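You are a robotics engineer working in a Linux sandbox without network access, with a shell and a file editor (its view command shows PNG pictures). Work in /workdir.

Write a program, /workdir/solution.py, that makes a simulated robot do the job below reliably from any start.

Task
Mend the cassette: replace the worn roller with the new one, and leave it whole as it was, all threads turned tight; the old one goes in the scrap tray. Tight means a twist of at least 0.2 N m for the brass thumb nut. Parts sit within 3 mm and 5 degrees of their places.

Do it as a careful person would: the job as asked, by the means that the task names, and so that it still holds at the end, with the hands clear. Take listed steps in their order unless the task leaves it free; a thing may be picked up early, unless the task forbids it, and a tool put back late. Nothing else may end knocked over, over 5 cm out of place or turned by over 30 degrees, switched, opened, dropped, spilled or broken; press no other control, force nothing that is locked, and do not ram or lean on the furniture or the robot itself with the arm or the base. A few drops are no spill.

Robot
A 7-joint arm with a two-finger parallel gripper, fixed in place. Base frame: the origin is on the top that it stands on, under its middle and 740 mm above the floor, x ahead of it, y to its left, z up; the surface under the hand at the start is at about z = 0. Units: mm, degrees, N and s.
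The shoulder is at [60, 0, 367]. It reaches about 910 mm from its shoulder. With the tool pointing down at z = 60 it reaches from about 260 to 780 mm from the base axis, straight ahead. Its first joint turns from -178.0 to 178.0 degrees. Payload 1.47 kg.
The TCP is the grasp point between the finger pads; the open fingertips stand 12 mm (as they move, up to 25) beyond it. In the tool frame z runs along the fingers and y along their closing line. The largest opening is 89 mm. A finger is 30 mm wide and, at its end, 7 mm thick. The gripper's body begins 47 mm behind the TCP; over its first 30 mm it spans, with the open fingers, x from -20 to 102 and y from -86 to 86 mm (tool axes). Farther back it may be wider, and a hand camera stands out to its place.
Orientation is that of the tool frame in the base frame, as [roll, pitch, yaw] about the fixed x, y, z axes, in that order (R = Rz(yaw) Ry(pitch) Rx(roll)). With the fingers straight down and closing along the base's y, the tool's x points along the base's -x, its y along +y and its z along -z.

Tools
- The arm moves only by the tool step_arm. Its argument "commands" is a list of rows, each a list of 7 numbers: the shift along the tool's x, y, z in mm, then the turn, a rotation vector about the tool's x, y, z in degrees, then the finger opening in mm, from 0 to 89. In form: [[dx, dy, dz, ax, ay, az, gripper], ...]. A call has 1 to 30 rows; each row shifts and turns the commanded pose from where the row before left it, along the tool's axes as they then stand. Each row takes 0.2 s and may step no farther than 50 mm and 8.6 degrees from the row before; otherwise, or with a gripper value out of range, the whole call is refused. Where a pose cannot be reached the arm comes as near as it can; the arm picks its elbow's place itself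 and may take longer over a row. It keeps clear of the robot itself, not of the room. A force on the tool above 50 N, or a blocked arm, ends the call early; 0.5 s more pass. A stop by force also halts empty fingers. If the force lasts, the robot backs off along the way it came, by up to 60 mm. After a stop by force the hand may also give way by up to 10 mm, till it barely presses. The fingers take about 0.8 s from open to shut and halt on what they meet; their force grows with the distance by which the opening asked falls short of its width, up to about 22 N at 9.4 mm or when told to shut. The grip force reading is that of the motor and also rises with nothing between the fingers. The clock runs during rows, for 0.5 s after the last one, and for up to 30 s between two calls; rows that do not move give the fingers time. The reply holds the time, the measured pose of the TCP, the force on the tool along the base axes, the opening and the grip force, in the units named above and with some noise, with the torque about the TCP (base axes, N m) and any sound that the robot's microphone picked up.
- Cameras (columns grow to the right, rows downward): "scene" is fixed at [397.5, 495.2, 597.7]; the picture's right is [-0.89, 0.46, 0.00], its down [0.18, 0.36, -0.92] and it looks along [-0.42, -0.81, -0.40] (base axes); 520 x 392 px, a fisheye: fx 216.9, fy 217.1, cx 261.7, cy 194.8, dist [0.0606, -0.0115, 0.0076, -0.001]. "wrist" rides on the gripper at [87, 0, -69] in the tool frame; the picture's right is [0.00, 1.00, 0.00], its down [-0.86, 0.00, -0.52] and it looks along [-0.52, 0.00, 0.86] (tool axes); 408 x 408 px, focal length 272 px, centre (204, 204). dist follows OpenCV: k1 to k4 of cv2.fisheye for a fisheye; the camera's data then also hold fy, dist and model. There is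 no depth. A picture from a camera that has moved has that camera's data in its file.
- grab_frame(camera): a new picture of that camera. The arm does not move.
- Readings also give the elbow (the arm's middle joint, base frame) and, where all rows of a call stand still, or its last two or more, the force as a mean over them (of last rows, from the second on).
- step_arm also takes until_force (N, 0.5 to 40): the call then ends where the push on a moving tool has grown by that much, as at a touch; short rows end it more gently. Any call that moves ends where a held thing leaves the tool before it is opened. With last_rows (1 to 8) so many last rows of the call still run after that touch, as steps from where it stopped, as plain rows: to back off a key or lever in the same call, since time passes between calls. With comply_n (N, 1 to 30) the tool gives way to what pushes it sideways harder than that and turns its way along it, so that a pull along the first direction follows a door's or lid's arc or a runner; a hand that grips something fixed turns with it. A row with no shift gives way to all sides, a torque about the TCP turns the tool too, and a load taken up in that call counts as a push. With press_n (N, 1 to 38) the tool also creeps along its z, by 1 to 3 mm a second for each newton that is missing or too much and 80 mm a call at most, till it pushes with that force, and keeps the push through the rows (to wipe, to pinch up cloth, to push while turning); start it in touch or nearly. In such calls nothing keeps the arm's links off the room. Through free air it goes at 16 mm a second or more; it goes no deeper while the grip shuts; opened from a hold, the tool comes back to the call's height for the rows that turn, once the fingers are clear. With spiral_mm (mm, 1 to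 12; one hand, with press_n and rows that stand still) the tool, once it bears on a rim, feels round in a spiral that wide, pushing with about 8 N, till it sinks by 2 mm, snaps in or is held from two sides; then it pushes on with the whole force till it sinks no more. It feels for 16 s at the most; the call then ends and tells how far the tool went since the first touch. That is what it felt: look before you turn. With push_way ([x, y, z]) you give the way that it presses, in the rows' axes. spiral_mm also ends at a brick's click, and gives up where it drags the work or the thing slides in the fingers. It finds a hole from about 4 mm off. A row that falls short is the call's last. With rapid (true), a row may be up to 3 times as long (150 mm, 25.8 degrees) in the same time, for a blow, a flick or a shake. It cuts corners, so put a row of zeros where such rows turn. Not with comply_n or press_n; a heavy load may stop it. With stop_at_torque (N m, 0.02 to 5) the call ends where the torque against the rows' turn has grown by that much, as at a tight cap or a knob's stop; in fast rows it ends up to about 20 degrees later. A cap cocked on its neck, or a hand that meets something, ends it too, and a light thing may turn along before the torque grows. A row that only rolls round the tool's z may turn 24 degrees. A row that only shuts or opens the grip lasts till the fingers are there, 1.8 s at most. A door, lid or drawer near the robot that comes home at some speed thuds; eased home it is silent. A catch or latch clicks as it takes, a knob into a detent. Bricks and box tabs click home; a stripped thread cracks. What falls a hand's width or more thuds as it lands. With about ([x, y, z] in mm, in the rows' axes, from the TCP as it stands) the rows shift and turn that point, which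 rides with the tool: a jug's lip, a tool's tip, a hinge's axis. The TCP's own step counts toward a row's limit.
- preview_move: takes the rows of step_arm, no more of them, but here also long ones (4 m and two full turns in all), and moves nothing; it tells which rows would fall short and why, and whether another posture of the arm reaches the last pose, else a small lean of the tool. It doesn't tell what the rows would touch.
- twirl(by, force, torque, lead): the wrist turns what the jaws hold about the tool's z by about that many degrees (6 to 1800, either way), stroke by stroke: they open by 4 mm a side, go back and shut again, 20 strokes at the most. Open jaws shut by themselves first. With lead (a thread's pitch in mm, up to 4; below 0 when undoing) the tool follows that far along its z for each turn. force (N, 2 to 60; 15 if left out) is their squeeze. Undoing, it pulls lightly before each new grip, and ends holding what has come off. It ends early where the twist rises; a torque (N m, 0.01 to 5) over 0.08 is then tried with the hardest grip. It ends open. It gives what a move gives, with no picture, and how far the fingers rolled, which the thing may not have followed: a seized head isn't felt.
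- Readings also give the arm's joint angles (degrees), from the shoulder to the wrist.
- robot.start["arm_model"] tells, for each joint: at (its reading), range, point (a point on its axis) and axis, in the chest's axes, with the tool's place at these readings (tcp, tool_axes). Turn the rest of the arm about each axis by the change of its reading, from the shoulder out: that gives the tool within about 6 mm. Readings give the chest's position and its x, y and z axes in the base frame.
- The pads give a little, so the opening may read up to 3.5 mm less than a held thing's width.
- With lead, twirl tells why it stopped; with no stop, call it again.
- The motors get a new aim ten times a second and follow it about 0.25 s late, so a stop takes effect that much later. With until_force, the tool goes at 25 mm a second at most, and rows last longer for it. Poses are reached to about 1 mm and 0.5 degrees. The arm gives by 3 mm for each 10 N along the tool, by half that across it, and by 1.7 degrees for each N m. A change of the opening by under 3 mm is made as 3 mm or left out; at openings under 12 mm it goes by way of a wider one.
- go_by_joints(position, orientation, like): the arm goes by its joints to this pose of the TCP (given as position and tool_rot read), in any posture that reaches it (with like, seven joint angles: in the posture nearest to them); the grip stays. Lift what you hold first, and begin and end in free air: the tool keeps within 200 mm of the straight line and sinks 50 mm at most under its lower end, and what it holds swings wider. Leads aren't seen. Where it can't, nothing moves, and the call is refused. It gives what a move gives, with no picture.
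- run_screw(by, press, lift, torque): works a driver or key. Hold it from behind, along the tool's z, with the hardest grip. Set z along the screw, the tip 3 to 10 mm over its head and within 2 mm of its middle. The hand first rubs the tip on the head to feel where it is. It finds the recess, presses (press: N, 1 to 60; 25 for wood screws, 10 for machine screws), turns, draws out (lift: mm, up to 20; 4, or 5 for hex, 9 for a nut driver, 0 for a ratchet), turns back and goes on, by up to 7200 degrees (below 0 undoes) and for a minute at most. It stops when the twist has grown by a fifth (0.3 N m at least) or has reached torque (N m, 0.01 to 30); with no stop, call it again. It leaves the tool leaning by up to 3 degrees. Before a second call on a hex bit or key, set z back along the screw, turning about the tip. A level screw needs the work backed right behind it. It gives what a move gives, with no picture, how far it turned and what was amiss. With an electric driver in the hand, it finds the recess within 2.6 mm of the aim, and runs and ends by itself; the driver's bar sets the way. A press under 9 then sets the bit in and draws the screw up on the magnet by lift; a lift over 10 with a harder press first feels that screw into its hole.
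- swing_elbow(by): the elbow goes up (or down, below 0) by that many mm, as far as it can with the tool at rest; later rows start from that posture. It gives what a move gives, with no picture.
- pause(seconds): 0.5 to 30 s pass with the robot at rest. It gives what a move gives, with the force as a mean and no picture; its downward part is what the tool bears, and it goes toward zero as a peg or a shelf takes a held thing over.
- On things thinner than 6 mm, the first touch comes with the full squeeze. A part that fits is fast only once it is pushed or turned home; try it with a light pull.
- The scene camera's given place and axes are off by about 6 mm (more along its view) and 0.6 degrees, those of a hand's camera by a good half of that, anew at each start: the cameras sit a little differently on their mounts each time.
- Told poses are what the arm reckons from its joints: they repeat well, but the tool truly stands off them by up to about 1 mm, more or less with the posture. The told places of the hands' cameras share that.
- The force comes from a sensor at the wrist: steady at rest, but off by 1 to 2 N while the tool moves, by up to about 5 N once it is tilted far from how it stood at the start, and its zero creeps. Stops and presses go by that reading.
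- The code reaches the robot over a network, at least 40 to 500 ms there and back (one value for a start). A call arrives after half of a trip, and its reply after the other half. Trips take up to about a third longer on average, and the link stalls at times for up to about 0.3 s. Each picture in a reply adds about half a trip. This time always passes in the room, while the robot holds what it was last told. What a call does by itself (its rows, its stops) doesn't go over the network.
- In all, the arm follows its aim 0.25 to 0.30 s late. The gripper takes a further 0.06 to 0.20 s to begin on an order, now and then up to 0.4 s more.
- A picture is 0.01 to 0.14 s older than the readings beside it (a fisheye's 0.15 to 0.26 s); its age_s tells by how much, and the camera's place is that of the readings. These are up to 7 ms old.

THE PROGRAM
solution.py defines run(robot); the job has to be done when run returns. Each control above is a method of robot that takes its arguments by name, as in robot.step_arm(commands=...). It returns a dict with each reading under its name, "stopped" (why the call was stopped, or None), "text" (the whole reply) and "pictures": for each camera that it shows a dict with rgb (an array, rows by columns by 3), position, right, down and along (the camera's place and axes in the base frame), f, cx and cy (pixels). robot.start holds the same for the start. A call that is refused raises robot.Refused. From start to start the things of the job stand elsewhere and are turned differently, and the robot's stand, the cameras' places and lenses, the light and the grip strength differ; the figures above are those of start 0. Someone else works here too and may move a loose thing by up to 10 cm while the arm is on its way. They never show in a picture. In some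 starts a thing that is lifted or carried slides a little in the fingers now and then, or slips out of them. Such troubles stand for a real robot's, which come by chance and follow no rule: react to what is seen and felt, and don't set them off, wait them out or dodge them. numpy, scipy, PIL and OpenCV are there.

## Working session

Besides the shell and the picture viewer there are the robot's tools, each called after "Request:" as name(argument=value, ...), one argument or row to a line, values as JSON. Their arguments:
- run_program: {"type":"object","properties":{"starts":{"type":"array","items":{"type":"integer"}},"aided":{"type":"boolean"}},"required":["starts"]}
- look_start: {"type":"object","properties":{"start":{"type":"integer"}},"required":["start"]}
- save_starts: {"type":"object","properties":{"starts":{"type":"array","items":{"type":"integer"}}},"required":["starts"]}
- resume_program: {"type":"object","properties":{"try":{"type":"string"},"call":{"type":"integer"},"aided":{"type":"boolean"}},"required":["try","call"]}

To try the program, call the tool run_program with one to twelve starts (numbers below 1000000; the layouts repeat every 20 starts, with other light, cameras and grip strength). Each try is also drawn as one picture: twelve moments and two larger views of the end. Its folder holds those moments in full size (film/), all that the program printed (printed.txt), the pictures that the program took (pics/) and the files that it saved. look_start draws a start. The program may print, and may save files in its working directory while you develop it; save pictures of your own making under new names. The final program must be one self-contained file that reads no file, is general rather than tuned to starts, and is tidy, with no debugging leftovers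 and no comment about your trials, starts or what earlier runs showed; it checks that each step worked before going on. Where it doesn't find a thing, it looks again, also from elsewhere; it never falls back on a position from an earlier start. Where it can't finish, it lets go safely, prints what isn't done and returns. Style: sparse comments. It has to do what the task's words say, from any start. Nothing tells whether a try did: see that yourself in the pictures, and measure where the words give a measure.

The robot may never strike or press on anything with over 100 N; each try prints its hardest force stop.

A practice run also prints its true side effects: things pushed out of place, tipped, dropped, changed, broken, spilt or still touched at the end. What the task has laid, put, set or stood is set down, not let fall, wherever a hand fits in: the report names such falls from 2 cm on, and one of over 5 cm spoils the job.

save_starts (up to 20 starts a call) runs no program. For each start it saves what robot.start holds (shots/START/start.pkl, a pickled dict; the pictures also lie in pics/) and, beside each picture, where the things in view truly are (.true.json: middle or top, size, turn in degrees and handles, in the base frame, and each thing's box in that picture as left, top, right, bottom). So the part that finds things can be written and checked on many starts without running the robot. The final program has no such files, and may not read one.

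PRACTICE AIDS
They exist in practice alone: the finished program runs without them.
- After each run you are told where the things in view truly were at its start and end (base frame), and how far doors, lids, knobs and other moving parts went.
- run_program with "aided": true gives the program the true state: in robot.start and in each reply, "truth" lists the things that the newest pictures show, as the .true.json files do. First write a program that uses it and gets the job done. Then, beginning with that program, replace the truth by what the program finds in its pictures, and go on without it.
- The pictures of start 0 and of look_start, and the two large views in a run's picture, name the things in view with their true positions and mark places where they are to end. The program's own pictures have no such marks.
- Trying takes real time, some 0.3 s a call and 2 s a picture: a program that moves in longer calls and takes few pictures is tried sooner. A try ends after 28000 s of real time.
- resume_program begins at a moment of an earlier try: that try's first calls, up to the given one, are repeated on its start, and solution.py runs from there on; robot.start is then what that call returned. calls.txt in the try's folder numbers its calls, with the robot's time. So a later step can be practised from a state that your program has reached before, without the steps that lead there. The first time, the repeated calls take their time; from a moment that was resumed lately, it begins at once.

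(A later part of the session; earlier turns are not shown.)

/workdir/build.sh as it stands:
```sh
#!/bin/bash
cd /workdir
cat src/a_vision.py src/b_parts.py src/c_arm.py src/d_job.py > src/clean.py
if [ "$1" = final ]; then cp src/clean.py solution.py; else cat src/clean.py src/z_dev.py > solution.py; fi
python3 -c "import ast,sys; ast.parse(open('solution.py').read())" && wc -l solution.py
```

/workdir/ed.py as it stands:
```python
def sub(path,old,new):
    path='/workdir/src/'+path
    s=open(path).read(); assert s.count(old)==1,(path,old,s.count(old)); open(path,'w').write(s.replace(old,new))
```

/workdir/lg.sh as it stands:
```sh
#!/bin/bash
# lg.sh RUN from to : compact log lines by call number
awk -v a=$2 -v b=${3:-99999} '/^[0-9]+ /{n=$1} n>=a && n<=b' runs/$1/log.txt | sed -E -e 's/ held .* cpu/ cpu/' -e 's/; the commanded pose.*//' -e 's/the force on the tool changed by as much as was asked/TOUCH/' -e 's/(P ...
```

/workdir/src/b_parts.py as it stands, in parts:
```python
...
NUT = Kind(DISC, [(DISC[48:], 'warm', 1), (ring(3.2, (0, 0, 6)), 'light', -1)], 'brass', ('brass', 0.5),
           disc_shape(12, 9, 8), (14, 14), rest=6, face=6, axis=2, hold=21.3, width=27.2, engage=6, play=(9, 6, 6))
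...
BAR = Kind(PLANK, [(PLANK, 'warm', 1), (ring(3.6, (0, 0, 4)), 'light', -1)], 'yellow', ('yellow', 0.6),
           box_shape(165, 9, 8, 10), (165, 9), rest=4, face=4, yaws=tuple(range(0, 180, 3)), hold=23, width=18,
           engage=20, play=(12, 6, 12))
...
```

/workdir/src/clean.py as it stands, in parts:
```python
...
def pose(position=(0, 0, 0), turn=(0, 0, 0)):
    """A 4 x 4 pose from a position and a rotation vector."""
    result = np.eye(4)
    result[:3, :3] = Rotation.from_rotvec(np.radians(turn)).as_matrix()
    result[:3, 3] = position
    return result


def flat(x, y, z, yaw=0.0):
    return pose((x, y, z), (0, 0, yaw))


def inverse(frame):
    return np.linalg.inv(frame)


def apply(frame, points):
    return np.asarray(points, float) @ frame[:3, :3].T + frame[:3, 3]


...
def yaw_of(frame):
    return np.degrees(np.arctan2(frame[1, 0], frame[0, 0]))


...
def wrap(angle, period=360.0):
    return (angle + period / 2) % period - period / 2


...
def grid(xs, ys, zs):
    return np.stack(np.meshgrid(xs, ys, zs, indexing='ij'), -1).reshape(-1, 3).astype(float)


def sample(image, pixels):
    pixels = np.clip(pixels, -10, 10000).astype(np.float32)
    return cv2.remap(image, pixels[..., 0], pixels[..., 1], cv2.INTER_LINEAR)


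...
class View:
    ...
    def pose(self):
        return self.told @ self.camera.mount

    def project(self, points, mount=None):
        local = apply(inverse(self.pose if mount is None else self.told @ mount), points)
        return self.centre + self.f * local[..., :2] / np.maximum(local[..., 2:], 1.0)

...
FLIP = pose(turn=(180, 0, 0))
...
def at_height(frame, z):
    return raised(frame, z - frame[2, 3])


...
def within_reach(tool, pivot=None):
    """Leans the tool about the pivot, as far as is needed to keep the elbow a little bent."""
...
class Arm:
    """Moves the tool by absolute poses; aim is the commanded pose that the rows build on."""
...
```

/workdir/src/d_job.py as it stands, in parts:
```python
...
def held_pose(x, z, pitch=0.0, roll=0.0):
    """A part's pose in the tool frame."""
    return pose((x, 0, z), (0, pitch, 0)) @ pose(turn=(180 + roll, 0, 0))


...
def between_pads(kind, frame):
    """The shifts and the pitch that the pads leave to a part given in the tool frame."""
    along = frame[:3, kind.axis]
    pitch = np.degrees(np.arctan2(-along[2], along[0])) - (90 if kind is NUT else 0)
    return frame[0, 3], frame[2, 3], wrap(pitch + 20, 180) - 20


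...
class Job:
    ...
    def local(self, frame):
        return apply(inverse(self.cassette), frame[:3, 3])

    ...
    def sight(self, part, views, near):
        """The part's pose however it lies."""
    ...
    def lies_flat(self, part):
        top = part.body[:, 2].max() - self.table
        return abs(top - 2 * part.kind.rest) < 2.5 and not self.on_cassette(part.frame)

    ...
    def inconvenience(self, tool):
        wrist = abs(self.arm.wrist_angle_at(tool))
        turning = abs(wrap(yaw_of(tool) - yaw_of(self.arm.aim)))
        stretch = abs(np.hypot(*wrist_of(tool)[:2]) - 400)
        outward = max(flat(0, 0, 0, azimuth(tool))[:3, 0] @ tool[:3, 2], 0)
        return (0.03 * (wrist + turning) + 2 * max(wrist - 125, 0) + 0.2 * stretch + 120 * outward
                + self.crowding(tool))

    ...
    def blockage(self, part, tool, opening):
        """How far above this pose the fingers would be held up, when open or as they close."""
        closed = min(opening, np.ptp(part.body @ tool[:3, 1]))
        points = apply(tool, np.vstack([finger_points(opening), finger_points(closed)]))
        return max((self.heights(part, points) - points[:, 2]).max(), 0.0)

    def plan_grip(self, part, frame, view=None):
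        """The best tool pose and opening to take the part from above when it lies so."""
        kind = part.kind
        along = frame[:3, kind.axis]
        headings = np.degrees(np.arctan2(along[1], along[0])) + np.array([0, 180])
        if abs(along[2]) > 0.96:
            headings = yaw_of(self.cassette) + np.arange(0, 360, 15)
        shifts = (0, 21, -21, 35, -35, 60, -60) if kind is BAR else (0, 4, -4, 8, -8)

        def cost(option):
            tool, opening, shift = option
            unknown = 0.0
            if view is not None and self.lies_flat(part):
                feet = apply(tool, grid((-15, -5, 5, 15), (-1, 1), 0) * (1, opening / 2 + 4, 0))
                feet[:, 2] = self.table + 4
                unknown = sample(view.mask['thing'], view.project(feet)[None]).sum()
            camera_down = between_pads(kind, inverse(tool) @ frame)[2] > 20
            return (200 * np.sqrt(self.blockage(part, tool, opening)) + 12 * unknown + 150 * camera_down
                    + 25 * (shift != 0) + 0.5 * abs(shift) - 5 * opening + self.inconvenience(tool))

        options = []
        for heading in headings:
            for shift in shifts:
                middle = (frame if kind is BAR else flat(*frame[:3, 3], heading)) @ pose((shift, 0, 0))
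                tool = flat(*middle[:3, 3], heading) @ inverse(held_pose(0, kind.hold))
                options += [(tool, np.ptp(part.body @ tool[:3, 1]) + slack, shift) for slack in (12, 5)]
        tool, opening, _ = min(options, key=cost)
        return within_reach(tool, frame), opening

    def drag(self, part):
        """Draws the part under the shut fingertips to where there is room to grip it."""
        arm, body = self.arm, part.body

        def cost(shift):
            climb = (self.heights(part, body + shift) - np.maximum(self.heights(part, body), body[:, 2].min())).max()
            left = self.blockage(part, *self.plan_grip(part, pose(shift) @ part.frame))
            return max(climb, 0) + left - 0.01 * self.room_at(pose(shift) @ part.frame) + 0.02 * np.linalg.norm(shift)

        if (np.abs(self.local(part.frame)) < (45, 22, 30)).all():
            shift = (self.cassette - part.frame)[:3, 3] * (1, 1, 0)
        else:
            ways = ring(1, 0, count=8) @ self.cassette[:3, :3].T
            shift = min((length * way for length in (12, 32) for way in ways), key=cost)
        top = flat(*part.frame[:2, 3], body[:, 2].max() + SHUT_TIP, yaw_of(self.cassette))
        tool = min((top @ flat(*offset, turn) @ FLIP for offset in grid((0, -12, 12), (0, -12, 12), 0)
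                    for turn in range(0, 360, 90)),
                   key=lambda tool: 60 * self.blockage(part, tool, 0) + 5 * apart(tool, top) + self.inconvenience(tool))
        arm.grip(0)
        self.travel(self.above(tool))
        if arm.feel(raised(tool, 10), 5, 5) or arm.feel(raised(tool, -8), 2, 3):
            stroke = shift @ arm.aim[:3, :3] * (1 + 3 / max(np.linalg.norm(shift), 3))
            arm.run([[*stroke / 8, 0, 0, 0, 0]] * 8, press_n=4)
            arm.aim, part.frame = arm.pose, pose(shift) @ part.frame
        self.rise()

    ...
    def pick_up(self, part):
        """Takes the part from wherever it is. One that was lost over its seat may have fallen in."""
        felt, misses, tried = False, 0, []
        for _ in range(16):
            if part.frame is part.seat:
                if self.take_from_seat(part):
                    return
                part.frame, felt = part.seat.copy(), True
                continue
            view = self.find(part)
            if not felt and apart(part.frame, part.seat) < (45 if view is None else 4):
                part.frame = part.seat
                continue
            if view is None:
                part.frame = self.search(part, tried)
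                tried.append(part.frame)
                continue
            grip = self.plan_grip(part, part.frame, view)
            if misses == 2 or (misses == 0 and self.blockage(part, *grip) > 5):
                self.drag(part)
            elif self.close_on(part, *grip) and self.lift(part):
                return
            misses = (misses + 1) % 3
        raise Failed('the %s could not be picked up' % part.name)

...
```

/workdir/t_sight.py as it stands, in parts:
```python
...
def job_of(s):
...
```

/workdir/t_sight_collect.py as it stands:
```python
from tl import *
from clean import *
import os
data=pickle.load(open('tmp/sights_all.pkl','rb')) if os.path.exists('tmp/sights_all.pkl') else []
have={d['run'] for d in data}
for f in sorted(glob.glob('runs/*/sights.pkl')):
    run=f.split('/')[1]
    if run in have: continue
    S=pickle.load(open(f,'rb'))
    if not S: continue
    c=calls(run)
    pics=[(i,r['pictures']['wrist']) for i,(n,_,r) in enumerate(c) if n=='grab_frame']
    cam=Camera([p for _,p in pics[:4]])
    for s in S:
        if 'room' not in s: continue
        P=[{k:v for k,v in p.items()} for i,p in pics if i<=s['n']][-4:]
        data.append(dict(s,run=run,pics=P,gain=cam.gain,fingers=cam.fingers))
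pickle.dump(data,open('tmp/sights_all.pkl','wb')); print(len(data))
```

```bash
cd /workdir && python3 - <<'EOF'
s=open('/workdir/src/d_job.py').read()
a=s.index('    def plan_grip'); b=s.index('    def drag')
s=s[:a]+'''    def plan_grip(self, part, frame, view=None):
        """The best tool pose and opening to take the part from above when it lies so."""
        kind = part.kind
        along = frame[:3, kind.axis]
        square = np.degrees(np.arctan2(along[1], along[0]))
        on_end, on_edge = abs(along[2]) > 0.96, kind is NUT and abs(along[2]) < 0.25
        headings = [square, square + 180]
        if on_end or on_edge:
            headings = headings * on_edge + list(yaw_of(self.cassette) + np.arange(0, 360, 15))
        options = []
        for heading in headings:
            for shift in (0, 21, -21, 35, -35, 60, -60) if kind is BAR else (0, 4, -4, 8, -8):
                middle = (frame if kind is BAR else flat(*frame[:3, 3], heading)) @ pose((shift, 0, 0))
                tool = flat(*middle[:3, 3], heading) @ inverse(held_pose(0, kind.hold + 4 * on_edge))
                camera_down = between_pads(kind, inverse(tool) @ frame)[2] > 20
                cost = (25 * (shift != 0) + 0.5 * abs(shift) + 150 * camera_down + self.inconvenience(tool)
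                        + 5 * abs(wrap(heading - square, 90)) * on_edge)
                for slack in (12, 5):
                    opening = np.ptp(part.body @ tool[:3, 1]) + slack
                    hindered = 200 * np.sqrt(self.blockage(part, tool, opening))
                    if view is not None and self.lies_flat(part):
                        feet = apply(tool, grid((-15, -5, 5, 15), (-1, 1), 0) * (1, opening / 2 + 4, 0))
                        feet[:, 2] = self.table + 4
                        hindered += 12 * sample(view.mask['thing'], view.project(feet)[None]).sum()
                    options.append((cost + hindered - 5 * slack, tool, opening))
        _, tool, opening = min(options, key=lambda option: option[0])
        return within_reach(tool, frame), opening

'''+s[b:]
open('/workdir/src/d_job.py','w').write(s)
from ed import sub
sub('d_job.py','''        tool = min((top @ flat(*offset, turn) @ FLIP for offset in grid((0, -12, 12), (0, -12, 12), 0)
                    for turn in range(0, 360, 90)),
''','''        offsets = grid(range(-12, 13, 3), range(-12, 13, 3), 0)
        tool = min((top @ flat(*offset, turn) @ FLIP for offset in offsets for turn in range(0, 360, 90)),
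''')
sub('d_job.py','''            if misses == 2 or (misses == 0 and self.blockage(part, *grip) > 5):
''','''            if misses == 2 or self.blockage(part, *grip) > (5, 12)[misses]:
''')
EOF
./build.sh; cat > t_tmp.py <<'EOF'
from t_sight import *
for k,s in enumerate(D):
    if k in (38,41,52,57,114,115,120,123,61,76,133,43) or (s['run']=='025_start8' and s['n'] in (481,498,576)):
        job,part,views=job_of(s); part.frame=job.sight(part,views,s['near'])
        job.arm=Arm.__new__(Arm); job.arm.aim=at_height(part.frame,200)*0+flat(*part.frame[:2,3],200)@FLIP; job.arm.reading={'joint angles':[0]*7}
        t=time.process_time(); tool,op=job.plan_grip(part,part.frame)
        print(k,s['name'],job.local(part.frame).round(),'axis',(inverse(job.cassette)@part.frame)[:3,part.kind.axis],'tool',job.local(tool).round(),round(wrap(yaw_of(tool)-yaw_of(job.cassette))),round(op),'block %.1f'%job.blockage(part,tool,op),'cpu %.1f'%(time.process_time()-t))
EOF
python3 t_sight_collect.py; python3 t_tmp.py
```

```text
1617 solution.py
208Traceback (most recent call last):
  File "/workdir/t_tmp.py", line 6, in <module>
    t=time.process_time(); tool,op=job.plan_grip(part,part.frame)
                                   ~~~~~~~~~~~~~^^^^^^^^^^^^^^^^^
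  File "/workdir/src/clean.py", line 1048, in plan_grip
    headings = headings * on_edge + list(yaw_of(self.cassette) + np.arange(0, 360, 15))
               ~~~~~~~~~^~~~~~~~~
TypeError: can't multiply sequence by non-int of type 'numpy.bool'
```

```bash
cd /workdir && python3 - <<'EOF'
from ed import sub
sub('d_job.py','''        on_end, on_edge = abs(along[2]) > 0.96, kind is NUT and abs(along[2]) < 0.25
        headings = [square, square + 180]
        if on_end or on_edge:
            headings = headings * on_edge + list(yaw_of(self.cassette) + np.arange(0, 360, 15))
''','''        on_end, on_edge = abs(along[2]) > 0.96, kind is NUT and abs(along[2]) < 0.25
        headings = [square, square + 180]
        if on_end or on_edge:
            headings += list(yaw_of(self.cassette) + np.arange(0, 360, 15))
''')
EOF
./build.sh;  python3 t_tmp.py
```

```text
1617 solution.py
38 thumb nut [  8. -88.  13.] axis [-0.09 -0.99  0.1 ] tool [  8. -88.  38.] 85 40 block 0.0 cpu 0.2
41 thumb nut [  91. -227.   11.] axis [ 0.94 -0.35  0.04] tool [  91. -227.   37.] -20 40 block 0.0 cpu 0.1
43 keeper bar [75. 68. 48.] axis [ 0.33 -0.91  0.25] tool [75. 68. 71.] -70 31 block 0.0 cpu 0.0
52 thumb nut [19.  6. 15.] axis [0. 0. 1.] tool [19.  6. 36.] -15 40 block 47.6 cpu 0.2
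57 thumb nut [-1.  0. 12.] axis [0. 0. 1.] tool [-1.  0. 34.] -90 33 block 2.5 cpu 0.2
61 keeper bar [  1. -24.  60.] axis [-1.  0. -0.] tool [ 22. -24.  83.] 0 20 block 0.3 cpu 0.0
76 keeper bar [ -1. -25.  59.] axis [ 1. -0.  0.] tool [-22. -25.  82.] 180 20 block 0.8 cpu 0.0
114 thumb nut [ 9. -0. 15.] axis [0. 0. 1.] tool [ 9. -0. 36.] -90 33 block 38.1 cpu 0.2
115 thumb nut [ 4.  4. 15.] axis [0. 0. 1.] tool [ 4.  4. 36.] -90 33 block 2.7 cpu 0.2
120 thumb nut [29.  2. 21.] axis [0.99 0.12 0.05] tool [21.  2. 47.] 180 41 block 35.7 cpu 0.2
123 thumb nut [29.  5. 20.] axis [0.99 0.11 0.1 ] tool [21.  5. 45.] 180 41 block 37.3 cpu 0.2
133 keeper bar [  1. -32.  54.] axis [ 1. -0.  0.] tool [  1. -32.  77.] 0 30 block 0.0 cpu 0.0
192 thumb nut [ 9. -5. 20.] axis [0.37 0.93 0.05] tool [ 9. -5. 45.] -112 33 block 37.1 cpu 0.2
193 thumb nut [ 2. -2. 20.] axis [0.39 0.92 0.07] tool [ 2. -2. 45.] -90 35 block 0.0 cpu 0.1
197 thumb nut [ 26. -14.  20.] axis [ 0.43  0.9  -0.07] tool [ 23. -16.  45.] -150 41 block 37.2 cpu 0.2
```

```bash
cd /workdir && ./build.sh && grep -n "^_INJECT\|^_UPTURN" solution.py
```

```text
1617 solution.py
1502:_INJECT = {}
1504:_UPTURN = False
```

Request:
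run_program(
  starts=[209,210,211,213,214,216,217,218,219,200],
  aided=true,
)

```text
start 209: the program ran to its end; ended at 668 s after 350 calls; force stops 0; side effects: none; picture: runs/026_start209/film.png
truly, at the start (base frame, mm): roller middle [530.0, 170.0, 44.0], turned 180.0 degrees; roller middle [450.0, 170.0, 44.0], turned 180.0 degrees; roller middle [190.0, 458.0, 27.0], turned 111.0 degrees; roller middle [250.0, 170.0, 44.0], turned 180.0 degrees; keeper bar middle [390.0, 202.0, 54.0], turned -180.0 degrees; keeper bar middle [390.0, 138.0, 54.0], turned -180.0 degrees; brass thumb nut middle [390.0, 202.0, 64.0], turned -180.0 degrees; brass thumb nut middle [390.0, 138.0, 64.0], turned -180.0 degrees; worn roller middle [330.0, 170.0, 44.0], turned 180.0 degrees; scrap tray top [690.0, 190.0, 4.0], turned 180.0 degrees; leaflet middle [520.0, -81.0, 133.0], turned 170.0 degrees
truly, at the end (base frame, mm): roller middle [530.0, 170.0, 44.0], turned 180.0 degrees; roller middle [450.0, 170.0, 44.0], turned 180.0 degrees; roller middle [331.0, 171.0, 44.0], turned 180.0 degrees; roller middle [250.0, 170.0, 44.0], turned 180.0 degrees; keeper bar middle [390.0, 201.0, 54.0], turned -180.0 degrees; keeper bar middle [391.0, 138.0, 54.0], turned 180.0 degrees; brass thumb nut middle [390.0, 202.0, 64.0], turned -127.0 degrees; brass thumb nut middle [390.0, 138.0, 64.0], turned -90.0 degrees; worn roller middle [687.0, 190.0, 31.0], turned 180.0 degrees; scrap tray top [690.0, 190.0, 4.0], turned -180.0 degrees; leaflet middle [520.0, -81.0, 133.0], turned 170.0 degrees; scrap tray middle [690.0, 190.0, 20.0], turned -180.0 degrees; roller stand middle [100.0, 210.0, 20.0], turned 180.0 degrees
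Done. Twists: 0.33 and 0.31 N m.

start 210: the program ran to its end; ended at 941 s after 484 calls; force stops 0; side effects: none; picture: runs/026_start210/film.png
truly, at the start (base frame, mm): roller middle [220.0, 330.0, 44.0], turned 0.0 degrees; roller middle [300.0, 330.0, 44.0], turned 0.0 degrees; roller middle [658.0, 433.0, 27.0], turned 95.0 degrees; roller middle [500.0, 330.0, 44.0], turned 0.0 degrees; keeper bar middle [360.0, 298.0, 54.0], turned 0.0 degrees; keeper bar middle [360.0, 362.0, 54.0], turned 0.0 degrees; brass thumb nut middle [360.0, 298.0, 64.0], turned 0.0 degrees; brass thumb nut middle [360.0, 362.0, 64.0], turned 0.0 degrees; worn roller middle [420.0, 330.0, 44.0], turned 0.0 degrees; scrap tray top [60.0, 310.0, 4.0], turned 0.0 degrees; scrap tray middle [60.0, 310.0, 20.0], turned 0.0 degrees; leaflet middle [405.0, 574.0, 133.0], turned 9.0 degrees
truly, at the end (base frame, mm): roller middle [220.0, 330.0, 44.0], turned 0.0 degrees; roller middle [300.0, 330.0, 44.0], turned 0.0 degrees; roller middle [421.0, 329.0, 44.0], turned 0.0 degrees; roller middle [500.0, 330.0, 44.0], turned 0.0 degrees; keeper bar middle [361.0, 298.0, 54.0], turned 0.0 degrees; keeper bar middle [361.0, 362.0, 54.0], turned 0.0 degrees; brass thumb nut middle [360.0, 298.0, 64.0], turned -138.0 degrees; brass thumb nut middle [360.0, 362.0, 64.0], turned -112.0 degrees; worn roller middle [59.0, 311.0, 31.0], turned -180.0 degrees; scrap tray top [60.0, 310.0, 4.0], turned 0.0 degrees; leaflet middle [405.0, 575.0, 133.0], turned 9.0 degrees; roller stand middle [652.0, 291.0, 20.0], turned -2.0 degrees; scrap tray middle [60.0, 310.0, 20.0], turned 0.0 degrees
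Done. Twists: 0.33 and 0.30 N m.

start 211: the program ran to its end; ended at 856 s after 380 calls; force stops 0; side effects: none; picture: runs/026_start211/film.png
truly, at the start (base frame, mm): roller middle [270.0, 330.0, 44.0], turned 0.0 degrees; roller middle [350.0, 330.0, 44.0], turned 0.0 degrees; roller middle [739.0, 108.0, 27.0], turned -36.0 degrees; roller middle [550.0, 330.0, 44.0], turned 0.0 degrees; keeper bar middle [410.0, 298.0, 54.0], turned 0.0 degrees; keeper bar middle [410.0, 362.0, 54.0], turned 0.0 degrees; brass thumb nut middle [410.0, 298.0, 64.0], turned 0.0 degrees; brass thumb nut middle [410.0, 362.0, 64.0], turned 0.0 degrees; worn roller middle [470.0, 330.0, 44.0], turned 0.0 degrees; scrap tray top [110.0, 310.0, 4.0], turned 0.0 degrees; scrap tray middle [110.0, 310.0, 20.0], turned 0.0 degrees
truly, at the end (base frame, mm): roller middle [270.0, 330.0, 44.0], turned 0.0 degrees; roller middle [350.0, 330.0, 44.0], turned 0.0 degrees; roller middle [470.0, 329.0, 44.0], turned 0.0 degrees; roller middle [550.0, 330.0, 44.0], turned 0.0 degrees; keeper bar middle [411.0, 298.0, 54.0], turned 0.0 degrees; keeper bar middle [410.0, 362.0, 54.0], turned 0.0 degrees; brass thumb nut middle [410.0, 298.0, 64.0], turned -123.0 degrees; brass thumb nut middle [410.0, 362.0, 64.0], turned -138.0 degrees; worn roller middle [109.0, 307.0, 31.0], turned 180.0 degrees; leaflet middle [451.0, 568.0, 133.0], turned -11.0 degrees; roller stand middle [700.0, 290.0, 20.0], turned 0.0 degrees; scrap tray middle [110.0, 310.0, 20.0], turned 0.0 degrees
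Done. Twists: 0.30 and 0.31 N m.

start 213: the program ran to its end; ended at 760 s after 364 calls; force stops 0; side effects: none; picture: runs/026_start213/film.png
truly, at the start (base frame, mm): roller middle [270.0, 330.0, 44.0], turned 0.0 degrees; roller middle [350.0, 330.0, 44.0], turned 0.0 degrees; roller middle [510.0, 146.0, 27.0], turned -145.0 degrees; roller middle [550.0, 330.0, 44.0], turned 0.0 degrees; keeper bar middle [410.0, 298.0, 54.0], turned 0.0 degrees; keeper bar middle [410.0, 362.0, 54.0], turned 0.0 degrees; brass thumb nut middle [410.0, 298.0, 64.0], turned 0.0 degrees; brass thumb nut middle [410.0, 362.0, 64.0], turned 0.0 degrees; worn roller middle [470.0, 330.0, 44.0], turned 0.0 degrees; scrap tray top [110.0, 310.0, 4.0], turned 0.0 degrees; leaflet middle [479.0, 583.0, 133.0], turned 1.0 degrees; scrap tray middle [110.0, 310.0, 20.0], turned 0.0 degrees
truly, at the end (base frame, mm): roller middle [270.0, 330.0, 44.0], turned 0.0 degrees; roller middle [350.0, 330.0, 44.0], turned 0.0 degrees; roller middle [471.0, 330.0, 44.0], turned 180.0 degrees; roller middle [550.0, 330.0, 44.0], turned 0.0 degrees; keeper bar middle [409.0, 298.0, 54.0], turned 0.0 degrees; keeper bar middle [411.0, 362.0, 54.0], turned 0.0 degrees; brass thumb nut middle [410.0, 298.0, 64.0], turned -107.0 degrees; brass thumb nut middle [410.0, 362.0, 64.0], turned -120.0 degrees; worn roller middle [113.0, 310.0, 31.0], turned 0.0 degrees; scrap tray top [110.0, 310.0, 4.0], turned 0.0 degrees; leaflet middle [479.0, 583.0, 133.0], turned 1.0 degrees; roller stand middle [700.0, 290.0, 20.0], turned 0.0 degrees; scrap tray middle [110.0, 310.0, 20.0], turned 0.0 degrees
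Done. Twists: 0.31 and 0.33 N m.

start 214: the program ran to its end; ended at 795 s after 371 calls; force stops 0; side effects: none; picture: runs/026_start214/film.png
truly, at the start (base frame, mm): roller middle [270.0, 280.0, 44.0], turned 0.0 degrees; roller middle [350.0, 280.0, 44.0], turned 0.0 degrees; roller middle [518.0, 381.0, 27.0], turned -147.0 degrees; roller middle [550.0, 280.0, 44.0], turned 0.0 degrees; keeper bar middle [410.0, 248.0, 54.0], turned 0.0 degrees; keeper bar middle [410.0, 312.0, 54.0], turned 0.0 degrees; brass thumb nut middle [410.0, 248.0, 64.0], turned 0.0 degrees; brass thumb nut middle [410.0, 312.0, 64.0], turned 0.0 degrees; worn roller middle [470.0, 280.0, 44.0], turned 0.0 degrees; scrap tray top [110.0, 260.0, 4.0], turned 0.0 degrees; scrap tray middle [110.0, 260.0, 20.0], turned 0.0 degrees; leaflet middle [443.0, 574.0, 133.0], turned 0.0 degrees
truly, at the end (base frame, mm): roller middle [270.0, 280.0, 44.0], turned 0.0 degrees; roller middle [350.0, 280.0, 44.0], turned 0.0 degrees; roller middle [470.0, 279.0, 44.0], turned 0.0 degrees; roller middle [550.0, 280.0, 44.0], turned 0.0 degrees; keeper bar middle [411.0, 248.0, 54.0], turned 0.0 degrees; keeper bar middle [411.0, 311.0, 54.0], turned 0.0 degrees; brass thumb nut middle [410.0, 248.0, 64.0], turned -92.0 degrees; brass thumb nut middle [410.0, 312.0, 64.0], turned -138.0 degrees; worn roller middle [112.0, 258.0, 31.0], turned 0.0 degrees; roller stand middle [700.0, 240.0, 20.0], turned 0.0 degrees; leaflet middle [443.0, 574.0, 133.0], turned 0.0 degrees; scrap tray middle [110.0, 260.0, 20.0], turned 0.0 degrees
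Done. Twists: 0.30 and 0.31 N m.

start 216: the program ran to its end; ended at 746 s after 383 calls; force stops 0; side effects: none; picture: runs/026_start216/film.png
truly, at the start (base frame, mm): roller middle [630.0, 70.0, 44.0], turned 180.0 degrees; roller middle [550.0, 70.0, 44.0], turned 180.0 degrees; roller middle [323.0, 166.0, 27.0], turned -23.0 degrees; roller middle [350.0, 70.0, 44.0], turned 180.0 degrees; keeper bar middle [490.0, 102.0, 54.0], turned -180.0 degrees; keeper bar middle [490.0, 38.0, 54.0], turned -180.0 degrees; brass thumb nut middle [490.0, 102.0, 64.0], turned -180.0 degrees; brass thumb nut middle [490.0, 38.0, 64.0], turned -180.0 degrees; worn roller middle [430.0, 70.0, 44.0], turned 180.0 degrees; scrap tray top [790.0, 90.0, 4.0], turned 180.0 degrees; leaflet middle [617.0, -123.0, 133.0], turned 179.0 degrees
truly, at the end (base frame, mm): roller middle [630.0, 70.0, 44.0], turned 180.0 degrees; roller middle [550.0, 70.0, 44.0], turned 180.0 degrees; roller middle [431.0, 69.0, 44.0], turned 180.0 degrees; roller middle [350.0, 70.0, 44.0], turned 180.0 degrees; keeper bar middle [490.0, 101.0, 54.0], turned -180.0 degrees; keeper bar middle [490.0, 38.0, 54.0], turned -180.0 degrees; brass thumb nut middle [490.0, 102.0, 64.0], turned -121.0 degrees; brass thumb nut middle [490.0, 38.0, 64.0], turned -44.0 degrees; worn roller middle [789.0, 90.0, 31.0], turned -180.0 degrees; scrap tray top [790.0, 90.0, 4.0], turned -180.0 degrees; leaflet middle [617.0, -123.0, 133.0], turned 179.0 degrees; scrap tray middle [790.0, 90.0, 20.0], turned -180.0 degrees; roller stand middle [200.0, 110.0, 20.0], turned 180.0 degrees
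Done. Twists: 0.29 and 0.30 N m.

start 217: the program ran to its end; ended at 733 s after 389 calls; force stops 0; side effects: none; picture: runs/026_start217/film.png
truly, at the start (base frame, mm): roller middle [389.0, 78.0, 44.0], turned -45.0 degrees; roller middle [445.0, 21.0, 44.0], turned -45.0 degrees; roller middle [735.0, -187.0, 27.0], turned -52.0 degrees; roller middle [587.0, -120.0, 44.0], turned -45.0 degrees; keeper bar middle [465.0, -44.0, 54.0], turned -45.0 degrees; keeper bar middle [511.0, 1.0, 54.0], turned -45.0 degrees; brass thumb nut middle [465.0, -44.0, 64.0], turned -45.0 degrees; brass thumb nut middle [511.0, 1.0, 64.0], turned -45.0 degrees; worn roller middle [530.0, -64.0, 44.0], turned -45.0 degrees; scrap tray top [262.0, 177.0, 4.0], turned -45.0 degrees; leaflet middle [695.0, 143.0, 133.0], turned -45.0 degrees; scrap tray middle [262.0, 177.0, 20.0], turned -45.0 degrees
truly, at the end (base frame, mm): roller middle [389.0, 78.0, 44.0], turned -45.0 degrees; roller middle [445.0, 21.0, 44.0], turned -45.0 degrees; roller middle [530.0, -63.0, 44.0], turned -45.0 degrees; roller middle [587.0, -120.0, 44.0], turned -45.0 degrees; keeper bar middle [466.0, -44.0, 54.0], turned -45.0 degrees; keeper bar middle [511.0, 1.0, 54.0], turned -45.0 degrees; brass thumb nut middle [465.0, -44.0, 64.0], turned -162.0 degrees; brass thumb nut middle [511.0, 1.0, 64.0], turned -168.0 degrees; worn roller middle [261.0, 173.0, 31.0], turned -45.0 degrees; scrap tray top [262.0, 177.0, 4.0], turned -45.0 degrees; leaflet middle [695.0, 143.0, 133.0], turned -45.0 degrees; scrap tray middle [262.0, 177.0, 20.0], turned -45.0 degrees; roller stand middle [665.0, -255.0, 20.0], turned -45.0 degrees
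Done. Twists: 0.32 and 0.29 N m.

start 218: the program ran to its end; ended at 417 s after 199 calls; force stops 0; side effects: none; picture: runs/026_start218/film.png
truly, at the start (base frame, mm): roller middle [220.0, 280.0, 44.0], turned 0.0 degrees; roller middle [300.0, 280.0, 44.0], turned 0.0 degrees; roller middle [716.0, 113.0, 27.0], turned -158.0 degrees; roller middle [500.0, 280.0, 44.0], turned 0.0 degrees; keeper bar middle [360.0, 248.0, 54.0], turned 0.0 degrees; keeper bar middle [360.0, 312.0, 54.0], turned 0.0 degrees; brass thumb nut middle [360.0, 248.0, 64.0], turned 0.0 degrees; brass thumb nut middle [360.0, 312.0, 64.0], turned 0.0 degrees; worn roller middle [420.0, 280.0, 44.0], turned 0.0 degrees; scrap tray top [60.0, 260.0, 4.0], turned 0.0 degrees
truly, at the end (base frame, mm): roller middle [220.0, 280.0, 44.0], turned 0.0 degrees; roller middle [300.0, 280.0, 44.0], turned 0.0 degrees; roller middle [716.0, 113.0, 27.0], turned -158.0 degrees; roller middle [500.0, 280.0, 44.0], turned 0.0 degrees; keeper bar middle [400.0, 50.0, 4.0], turned 0.0 degrees; keeper bar middle [386.0, 100.0, 4.0], turned 0.0 degrees; brass thumb nut middle [365.0, 155.0, 6.0], turned -118.0 degrees; brass thumb nut middle [426.0, 154.0, 6.0], turned -109.0 degrees; worn roller middle [420.0, 280.0, 44.0], turned 0.0 degrees; scrap tray top [60.0, 260.0, 4.0], turned 0.0 degrees; scrap tray middle [60.0, 260.0, 20.0], turned 0.0 degrees; leaflet middle [241.0, 493.0, 133.0], turned -8.0 degrees
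Stopped: the arm could not get where it had to. Not done: put the worn roller in the tray; put in the new roller; put back the keeper bars; screw on the thumb nuts; check the cassette.

start 219: the program ran to its end; ended at 804 s after 425 calls; force stops 0; side effects: none; picture: runs/026_start219/film.png
truly, at the start (base frame, mm): roller middle [230.0, -270.0, 44.0], turned -90.0 degrees; roller middle [230.0, -350.0, 44.0], turned -90.0 degrees; roller middle [11.0, -494.0, 27.0], turned -145.0 degrees; roller middle [230.0, -550.0, 44.0], turned -90.0 degrees; keeper bar middle [198.0, -410.0, 54.0], turned -90.0 degrees; keeper bar middle [262.0, -410.0, 54.0], turned -90.0 degrees; brass thumb nut middle [198.0, -410.0, 64.0], turned -90.0 degrees; brass thumb nut middle [262.0, -410.0, 64.0], turned -90.0 degrees; worn roller middle [230.0, -470.0, 44.0], turned -90.0 degrees; scrap tray top [210.0, -110.0, 4.0], turned -90.0 degrees; leaflet middle [499.0, -323.0, 133.0], turned -84.0 degrees; scrap tray middle [210.0, -110.0, 20.0], turned -90.0 degrees
truly, at the end (base frame, mm): roller middle [230.0, -270.0, 44.0], turned -90.0 degrees; roller middle [230.0, -350.0, 44.0], turned -90.0 degrees; roller middle [229.0, -470.0, 44.0], turned -90.0 degrees; roller middle [230.0, -550.0, 44.0], turned -90.0 degrees; keeper bar middle [199.0, -411.0, 54.0], turned -90.0 degrees; keeper bar middle [263.0, -411.0, 54.0], turned -90.0 degrees; brass thumb nut middle [198.0, -410.0, 64.0], turned 146.0 degrees; brass thumb nut middle [262.0, -410.0, 64.0], turned 155.0 degrees; worn roller middle [207.0, -113.0, 31.0], turned -90.0 degrees; scrap tray top [210.0, -110.0, 4.0], turned -90.0 degrees; leaflet middle [499.0, -323.0, 133.0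], turned -84.0 degrees; scrap tray middle [210.0, -110.0, 20.0], turned -90.0 degrees; roller stand middle [190.0, -700.0, 20.0], turned -90.0 degrees
Done. Twists: 0.31 and 0.32 N m.

start 200: the program ran to its end; ended at 829 s after 413 calls; force stops 0; side effects: none; picture: runs/026_start200/film.png
truly, at the start (base frame, mm): roller middle [608.0, 212.0, 44.0], turned -135.0 degrees; roller middle [552.0, 155.0, 44.0], turned -135.0 degrees; roller middle [497.0, -184.0, 27.0], turned -41.0 degrees; roller middle [410.0, 14.0, 44.0], turned -135.0 degrees; keeper bar middle [487.0, 136.0, 54.0], turned -135.0 degrees; keeper bar middle [532.0, 90.0, 54.0], turned -135.0 degrees; brass thumb nut middle [487.0, 136.0, 64.0], turned -135.0 degrees; brass thumb nut middle [532.0, 90.0, 64.0], turned -135.0 degrees; worn roller middle [467.0, 71.0, 44.0], turned -135.0 degrees; scrap tray top [707.0, 339.0, 4.0], turned -135.0 degrees
truly, at the end (base frame, mm): roller middle [608.0, 212.0, 44.0], turned -135.0 degrees; roller middle [552.0, 155.0, 44.0], turned -135.0 degrees; roller middle [467.0, 70.0, 44.0], turned 45.0 degrees; roller middle [410.0, 14.0, 44.0], turned -135.0 degrees; keeper bar middle [487.0, 136.0, 54.0], turned -135.0 degrees; keeper bar middle [533.0, 91.0, 54.0], turned -135.0 degrees; brass thumb nut middle [487.0, 136.0, 64.0], turned -2.0 degrees; brass thumb nut middle [532.0, 90.0, 64.0], turned -56.0 degrees; worn roller middle [708.0, 338.0, 31.0], turned -135.0 degrees; scrap tray top [707.0, 339.0, 4.0], turned -135.0 degrees; leaflet middle [755.0, -5.0, 133.0], turned -140.0 degrees; scrap tray middle [707.0, 339.0, 20.0], turned -135.0 degrees; roller stand middle [276.0, -64.0, 20.0], turned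 -135.0 degrees
Done. Twists: 0.30 and 0.30 N m.
```

```bash
cd /workdir && ls && ./lg.sh 026_start218 185 | tail -60
```

```text
__pycache__
build.sh
devlib.py
ed.py
ev.sh
lg.sh
mont.py
old
pics
runs
shots
solution.py
src
start0
t_cal.py
t_cal2.py
t_elbow.py
t_ground.py
t_h5.py
t_h6.py
t_h7.py
t_h8.py
t_held.py
t_held2.py
t_held3.py
t_map.py
t_p2.py
t_p3.py
t_parts.py
t_post.py
t_sdraw.py
t_sight.py
t_sight_collect.py
t_tmp.py
t_up.py
tl.py
tmp
185 t399 go<travel<look_around<find<tray_is_filled<scrap 1 [-94.2, 354.4, 201.7] [-179.6, 0.2, 47.4] F [-0.1, 0.1, 0.2] M -0.01 w 88.9 0.1 j [94, -4, 18, 144, 2, 39, 63] 
  ## spot (tray) -> <[ 61.4 260.5  20.6] y-0.2> cpu 0.1
  ## sight (tray) -> <[ 61.4 260.5  20.6] y-0.2> cpu 0.1
SIGHT 193 tray truth [([-301.0, 20.0, 19.0], 0, 0)] err [1.4, 0.5, 0.6]
  ## tray_is_filled () -> False cpu 0.2
194 t410 grip<close_on<scrap 1 [-94.5, 354.6, 201.1] [179.7, -0.1, -114.0] F [0.11, 0.43, -0.12] M 0.0 w 66.1 0.1 j [94, -4, 19, 144, 2, 39, -134] 
195 t411 go<travel<close_on<scrap 1 [-94.5, 354.6, 201.1] [179.7, -0.1, -114.0] F [0.08, 0.43, -0.1] M 0.0 w 66.1 0.0 j [94, -4, 19, 144, 2, 39, -134] 
196 t413 go<travel<close_on<scrap 2 [-94.1, 291.3, 201.3] [179.7, 0.1, -114.0] F [-0.2, 0.1, 0.1] M 0.0 w 66.1 0.1 j [157, -19, -41, 155, -19, 40, -113] 
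197 t414 go<travel<close_on<scrap 1 [-94.1, 292.1, 201.1] [179.7, 0.0, -114.0] F [-0.2, 0.2, 0.2] M 0.0 w 66.1 0.1 j [157, -19, -41, 154, -18, 41, -114] 
  ## close_on (worn roller) RAISED Failed('the arm could not get where it had to')
  ## attempt (worn roller) RAISED Failed('the arm could not get where it had to')
198 t416 grip<withdraw 1 [-94.2, 292.1, 201.1] [179.7, 0.0, -114.0] F [-0.24, 0.18, 0.14] M 0.0 w 76.6 0.1 j [157, -19, -41, 154, -18, 41, -114] 
199 t417 withdraw 1 [-94.2, 292.1, 201.1] [179.7, 0.0, -114.0] F [-0.24, 0.19, 0.14] M 0.0 w 76.6 0.1 j [157, -19, -41, 154, -18, 41, -114] 
```

```bash
cd /workdir && cat src/c_arm.py
```

```text
FLIP = pose(turn=(180, 0, 0))
OPEN, SHUT_TIP, HIGH_Z = 89.0, 24.3, 420.0


def raised(frame, by):
    return pose((0, 0, by)) @ frame


def at_height(frame, z):
    return raised(frame, z - frame[2, 3])


def azimuth(frame):
    return np.degrees(np.arctan2(frame[1, 3] - SHOULDER[1], frame[0, 3] - SHOULDER[0]))


def wrist_of(tool):
    """Where the wrist is, seen from the shoulder."""
    return apply(tool, (0, 0, -247)) - SHOULDER


def within_reach(tool, pivot=None):
    """Leans the tool about the pivot, as far as is needed to keep the elbow a little bent."""
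    pivot = tool if pivot is None else pivot
    bearing = flat(*pivot[:3, 3], azimuth(pivot))
    for lean in range(36):
        leaning = bearing @ pose(turn=(0, -lean, 0))
        result = leaning @ inverse(bearing) @ tool
        if np.linalg.norm(wrist_of(result) - 76 * leaning[:3, 0]) < 638:
            break
    return result


class Arm:
    """Moves the tool by absolute poses; aim is the commanded pose that the rows build on."""

    def __init__(self, robot):
        self.robot, self.reading = robot, robot.start
        self.aim, self.doubt, self.turn_trust = self.pose, 0.05, 0.2
        self.opening, self.load, self.load_width = OPEN, None, 0.0

    @property
    def pose(self):
        frame = pose(self.reading['position'])
        frame[:3, :3] = Rotation.from_euler('xyz', self.reading['tool_rot'], degrees=True).as_matrix()
        return frame

    @property
    def wrist_angle(self):
        return self.reading['joint angles'][6]

    @property
    def force(self):
        return np.array(self.reading.get('mean force', self.reading['wrist_force']), float)

    def shift_rows(self, down=0.0, count=1):
        return [[0, 0, down / count, 0, 0, 0, self.opening]] * count

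    def roll_rows(self, angle, step=24.0):
        count = int(np.ceil(abs(angle) / step))
        return [[0, 0, 0, 0, 0, angle / count, self.opening] for _ in range(count)]

    def grip_rows(self, opening):
        self.opening = opening
        return self.shift_rows()

    def run(self, rows, free=False, **options):
        """Runs the rows and tells whether they were stopped. Moves in free air correct the aim."""
        start = self.aim[:3, 3].copy()
        self.reading = self.robot.step_arm(commands=[[float(value) for value in row] for row in rows], **options)
        for row in rows:
            self.aim = self.aim @ pose(row[:3], row[3:6])
        way, told = self.aim[:3, 3] - start, self.pose
        error = inverse(self.aim) @ told
        stopped = bool(self.reading['stopped'])
        if stopped and 'until_force' in options and way @ way > 0.1 and np.linalg.norm(turn_of(error)) < 1:
            self.aim[:3, 3] = start + way * ((told[:3, 3] - start) @ way) / (way @ way)
            self.doubt += 0.1
        elif stopped or np.linalg.norm(error[:3, 3]) > 5:
            self.aim, self.doubt, self.turn_trust, stopped = told, 0.2, 0.5, True
        elif free:
            self.doubt += 0.005 + (0.002 * np.linalg.norm(way)) ** 2
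            trust = self.doubt / (self.doubt + 0.14)
            self.aim = self.aim @ pose(trust * error[:3, 3], self.turn_trust * turn_of(error))
            self.doubt *= 1 - trust
            self.turn_trust = max(0.12, self.turn_trust / (1 + self.turn_trust))
        if self.load is not None and self.reading['width'] < self.load_width - 6:
            self.reading = self.robot.step_arm(commands=self.shift_rows(0, 3))
            if self.reading['width'] < 4:
                raise Dropped()
            self.load_width = self.reading['width']
        return stopped

    def grip(self, opening):
        if opening != self.opening:
            self.run(self.grip_rows(opening))

    def roll_to(self, wrist_angle):
        if abs(wrist_angle - self.wrist_angle) > 1:
            self.run(self.roll_rows(wrist_angle - self.wrist_angle), free=True)

    def raise_elbow(self, slack=110.0):
        """Long rolls of the wrist let the elbow sag sideways."""
        wrist, elbow = wrist_of(self.aim), self.reading['elbow'] - SHOULDER
        aside = np.cross(wrist, (0, 0, 1))
        if abs(elbow @ aside) > slack * np.linalg.norm(aside) and abs(self.reading['joint angles'][2]) < 90:
            self.reading = self.robot.swing_elbow(by=400)

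    def untwist(self):
        """They also wind the upper arm against the first joint. Needs free air round the hand."""
        self.raise_elbow(70)
        _, shoulder, twist, elbow, forearm, wrist, _ = self.reading['joint angles']
        if abs(twist) > 22 or abs(forearm) > 90:
            if abs(twist) > 50 or abs(forearm) > 50 or wrist < 0:
                self.go(within_reach(flat(*self.aim[:2, 3], HIGH_Z, yaw_of(self.aim)) @ FLIP))
            like = [azimuth(self.aim), shoulder, 0, elbow, 0, abs(wrist), wrap(azimuth(self.aim) - yaw_of(self.aim))]
            with suppress(self.robot.Refused):
                self.reading = self.robot.go_by_joints(position=self.reading['position'],
                                                       orientation=self.reading['tool_rot'], like=np.array(like).tolist())
                self.aim, self.doubt, self.turn_trust = self.pose, 0.2, 0.5

    def wrist_angle_at(self, goal):
        swing = wrap(azimuth(goal) - azimuth(self.aim))
        return wrap(self.wrist_angle + swing - yaw_of(goal) + yaw_of(self.aim))

    def path(self, goal, step):
        """Poses along the straight way, bent round the base, turning as the wrist allows."""
        start, end = self.aim[:3, 3], goal[:3, 3]
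        turn = self.wrist_angle + wrap(azimuth(goal) - azimuth(self.aim)) - self.wrist_angle_at(goal)
        axis = np.cross(self.aim[:3, 2], goal[:3, 2]) + 1e-12
        lean = axis / np.linalg.norm(axis) * np.degrees(np.arctan2(np.linalg.norm(axis), self.aim[:3, 2] @ goal[:3, 2]))
        roll = wrap(yaw_of(inverse(pose(turn=lean) @ self.aim) @ goal) + turn) - turn
        points = np.linspace(start, end, 100) - SHOULDER
        radii = np.linalg.norm(points[:, :2], axis=1)
        points[:, :2] *= np.maximum(1.0, min(300, radii[0], radii[-1]) / radii)[:, None]
        lengths = np.append(0, np.cumsum(np.linalg.norm(np.diff(points, axis=0), axis=1) + 1e-9))
        count = int(np.ceil(max(lengths[-1] / step, np.hypot(roll, np.linalg.norm(lean)) / 7.5)))
        frames = []
        for part in np.arange(1, count + 1) / count:
            frame = pose(turn=part * lean) @ self.aim @ flat(0, 0, 0, part * roll)
            frame[:3, 3] = SHOULDER + [np.interp(part * lengths[-1], lengths, axis) for axis in points.T]
            frames.append(frame)
        return frames

    def line(self, goal, step, **options):
        """Goes to the goal in steps of this length; True if it was stopped."""
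        while True:
            chain = [self.aim] + self.path(goal, step)
            changes = [inverse(before) @ after for before, after in zip(chain, chain[1:31])]
            if self.run([[*change[:3, 3], *turn_of(change), self.opening] for change in changes], True, **options):
                return True
            if len(chain) <= 31:
                return False

    def go(self, goal):
        start = self.aim.copy()
        for _ in range(2):
            if not self.line(goal, 25.0 if self.load else 42.0):
                return
            if self.reading['stopped']:
                self.line(start, 15)
                raise Failed('the arm met something on its way')
            self.raise_elbow()
        if np.linalg.norm(self.pose[:3, 3] - goal[:3, 3]) > 10:
            raise Failed('the arm could not get where it had to')

    def feel(self, goal, step=1.5, force=3.5):
        """Creeps towards the goal; True if it touched something on the way."""
        return self.line(goal, step, until_force=force)
```

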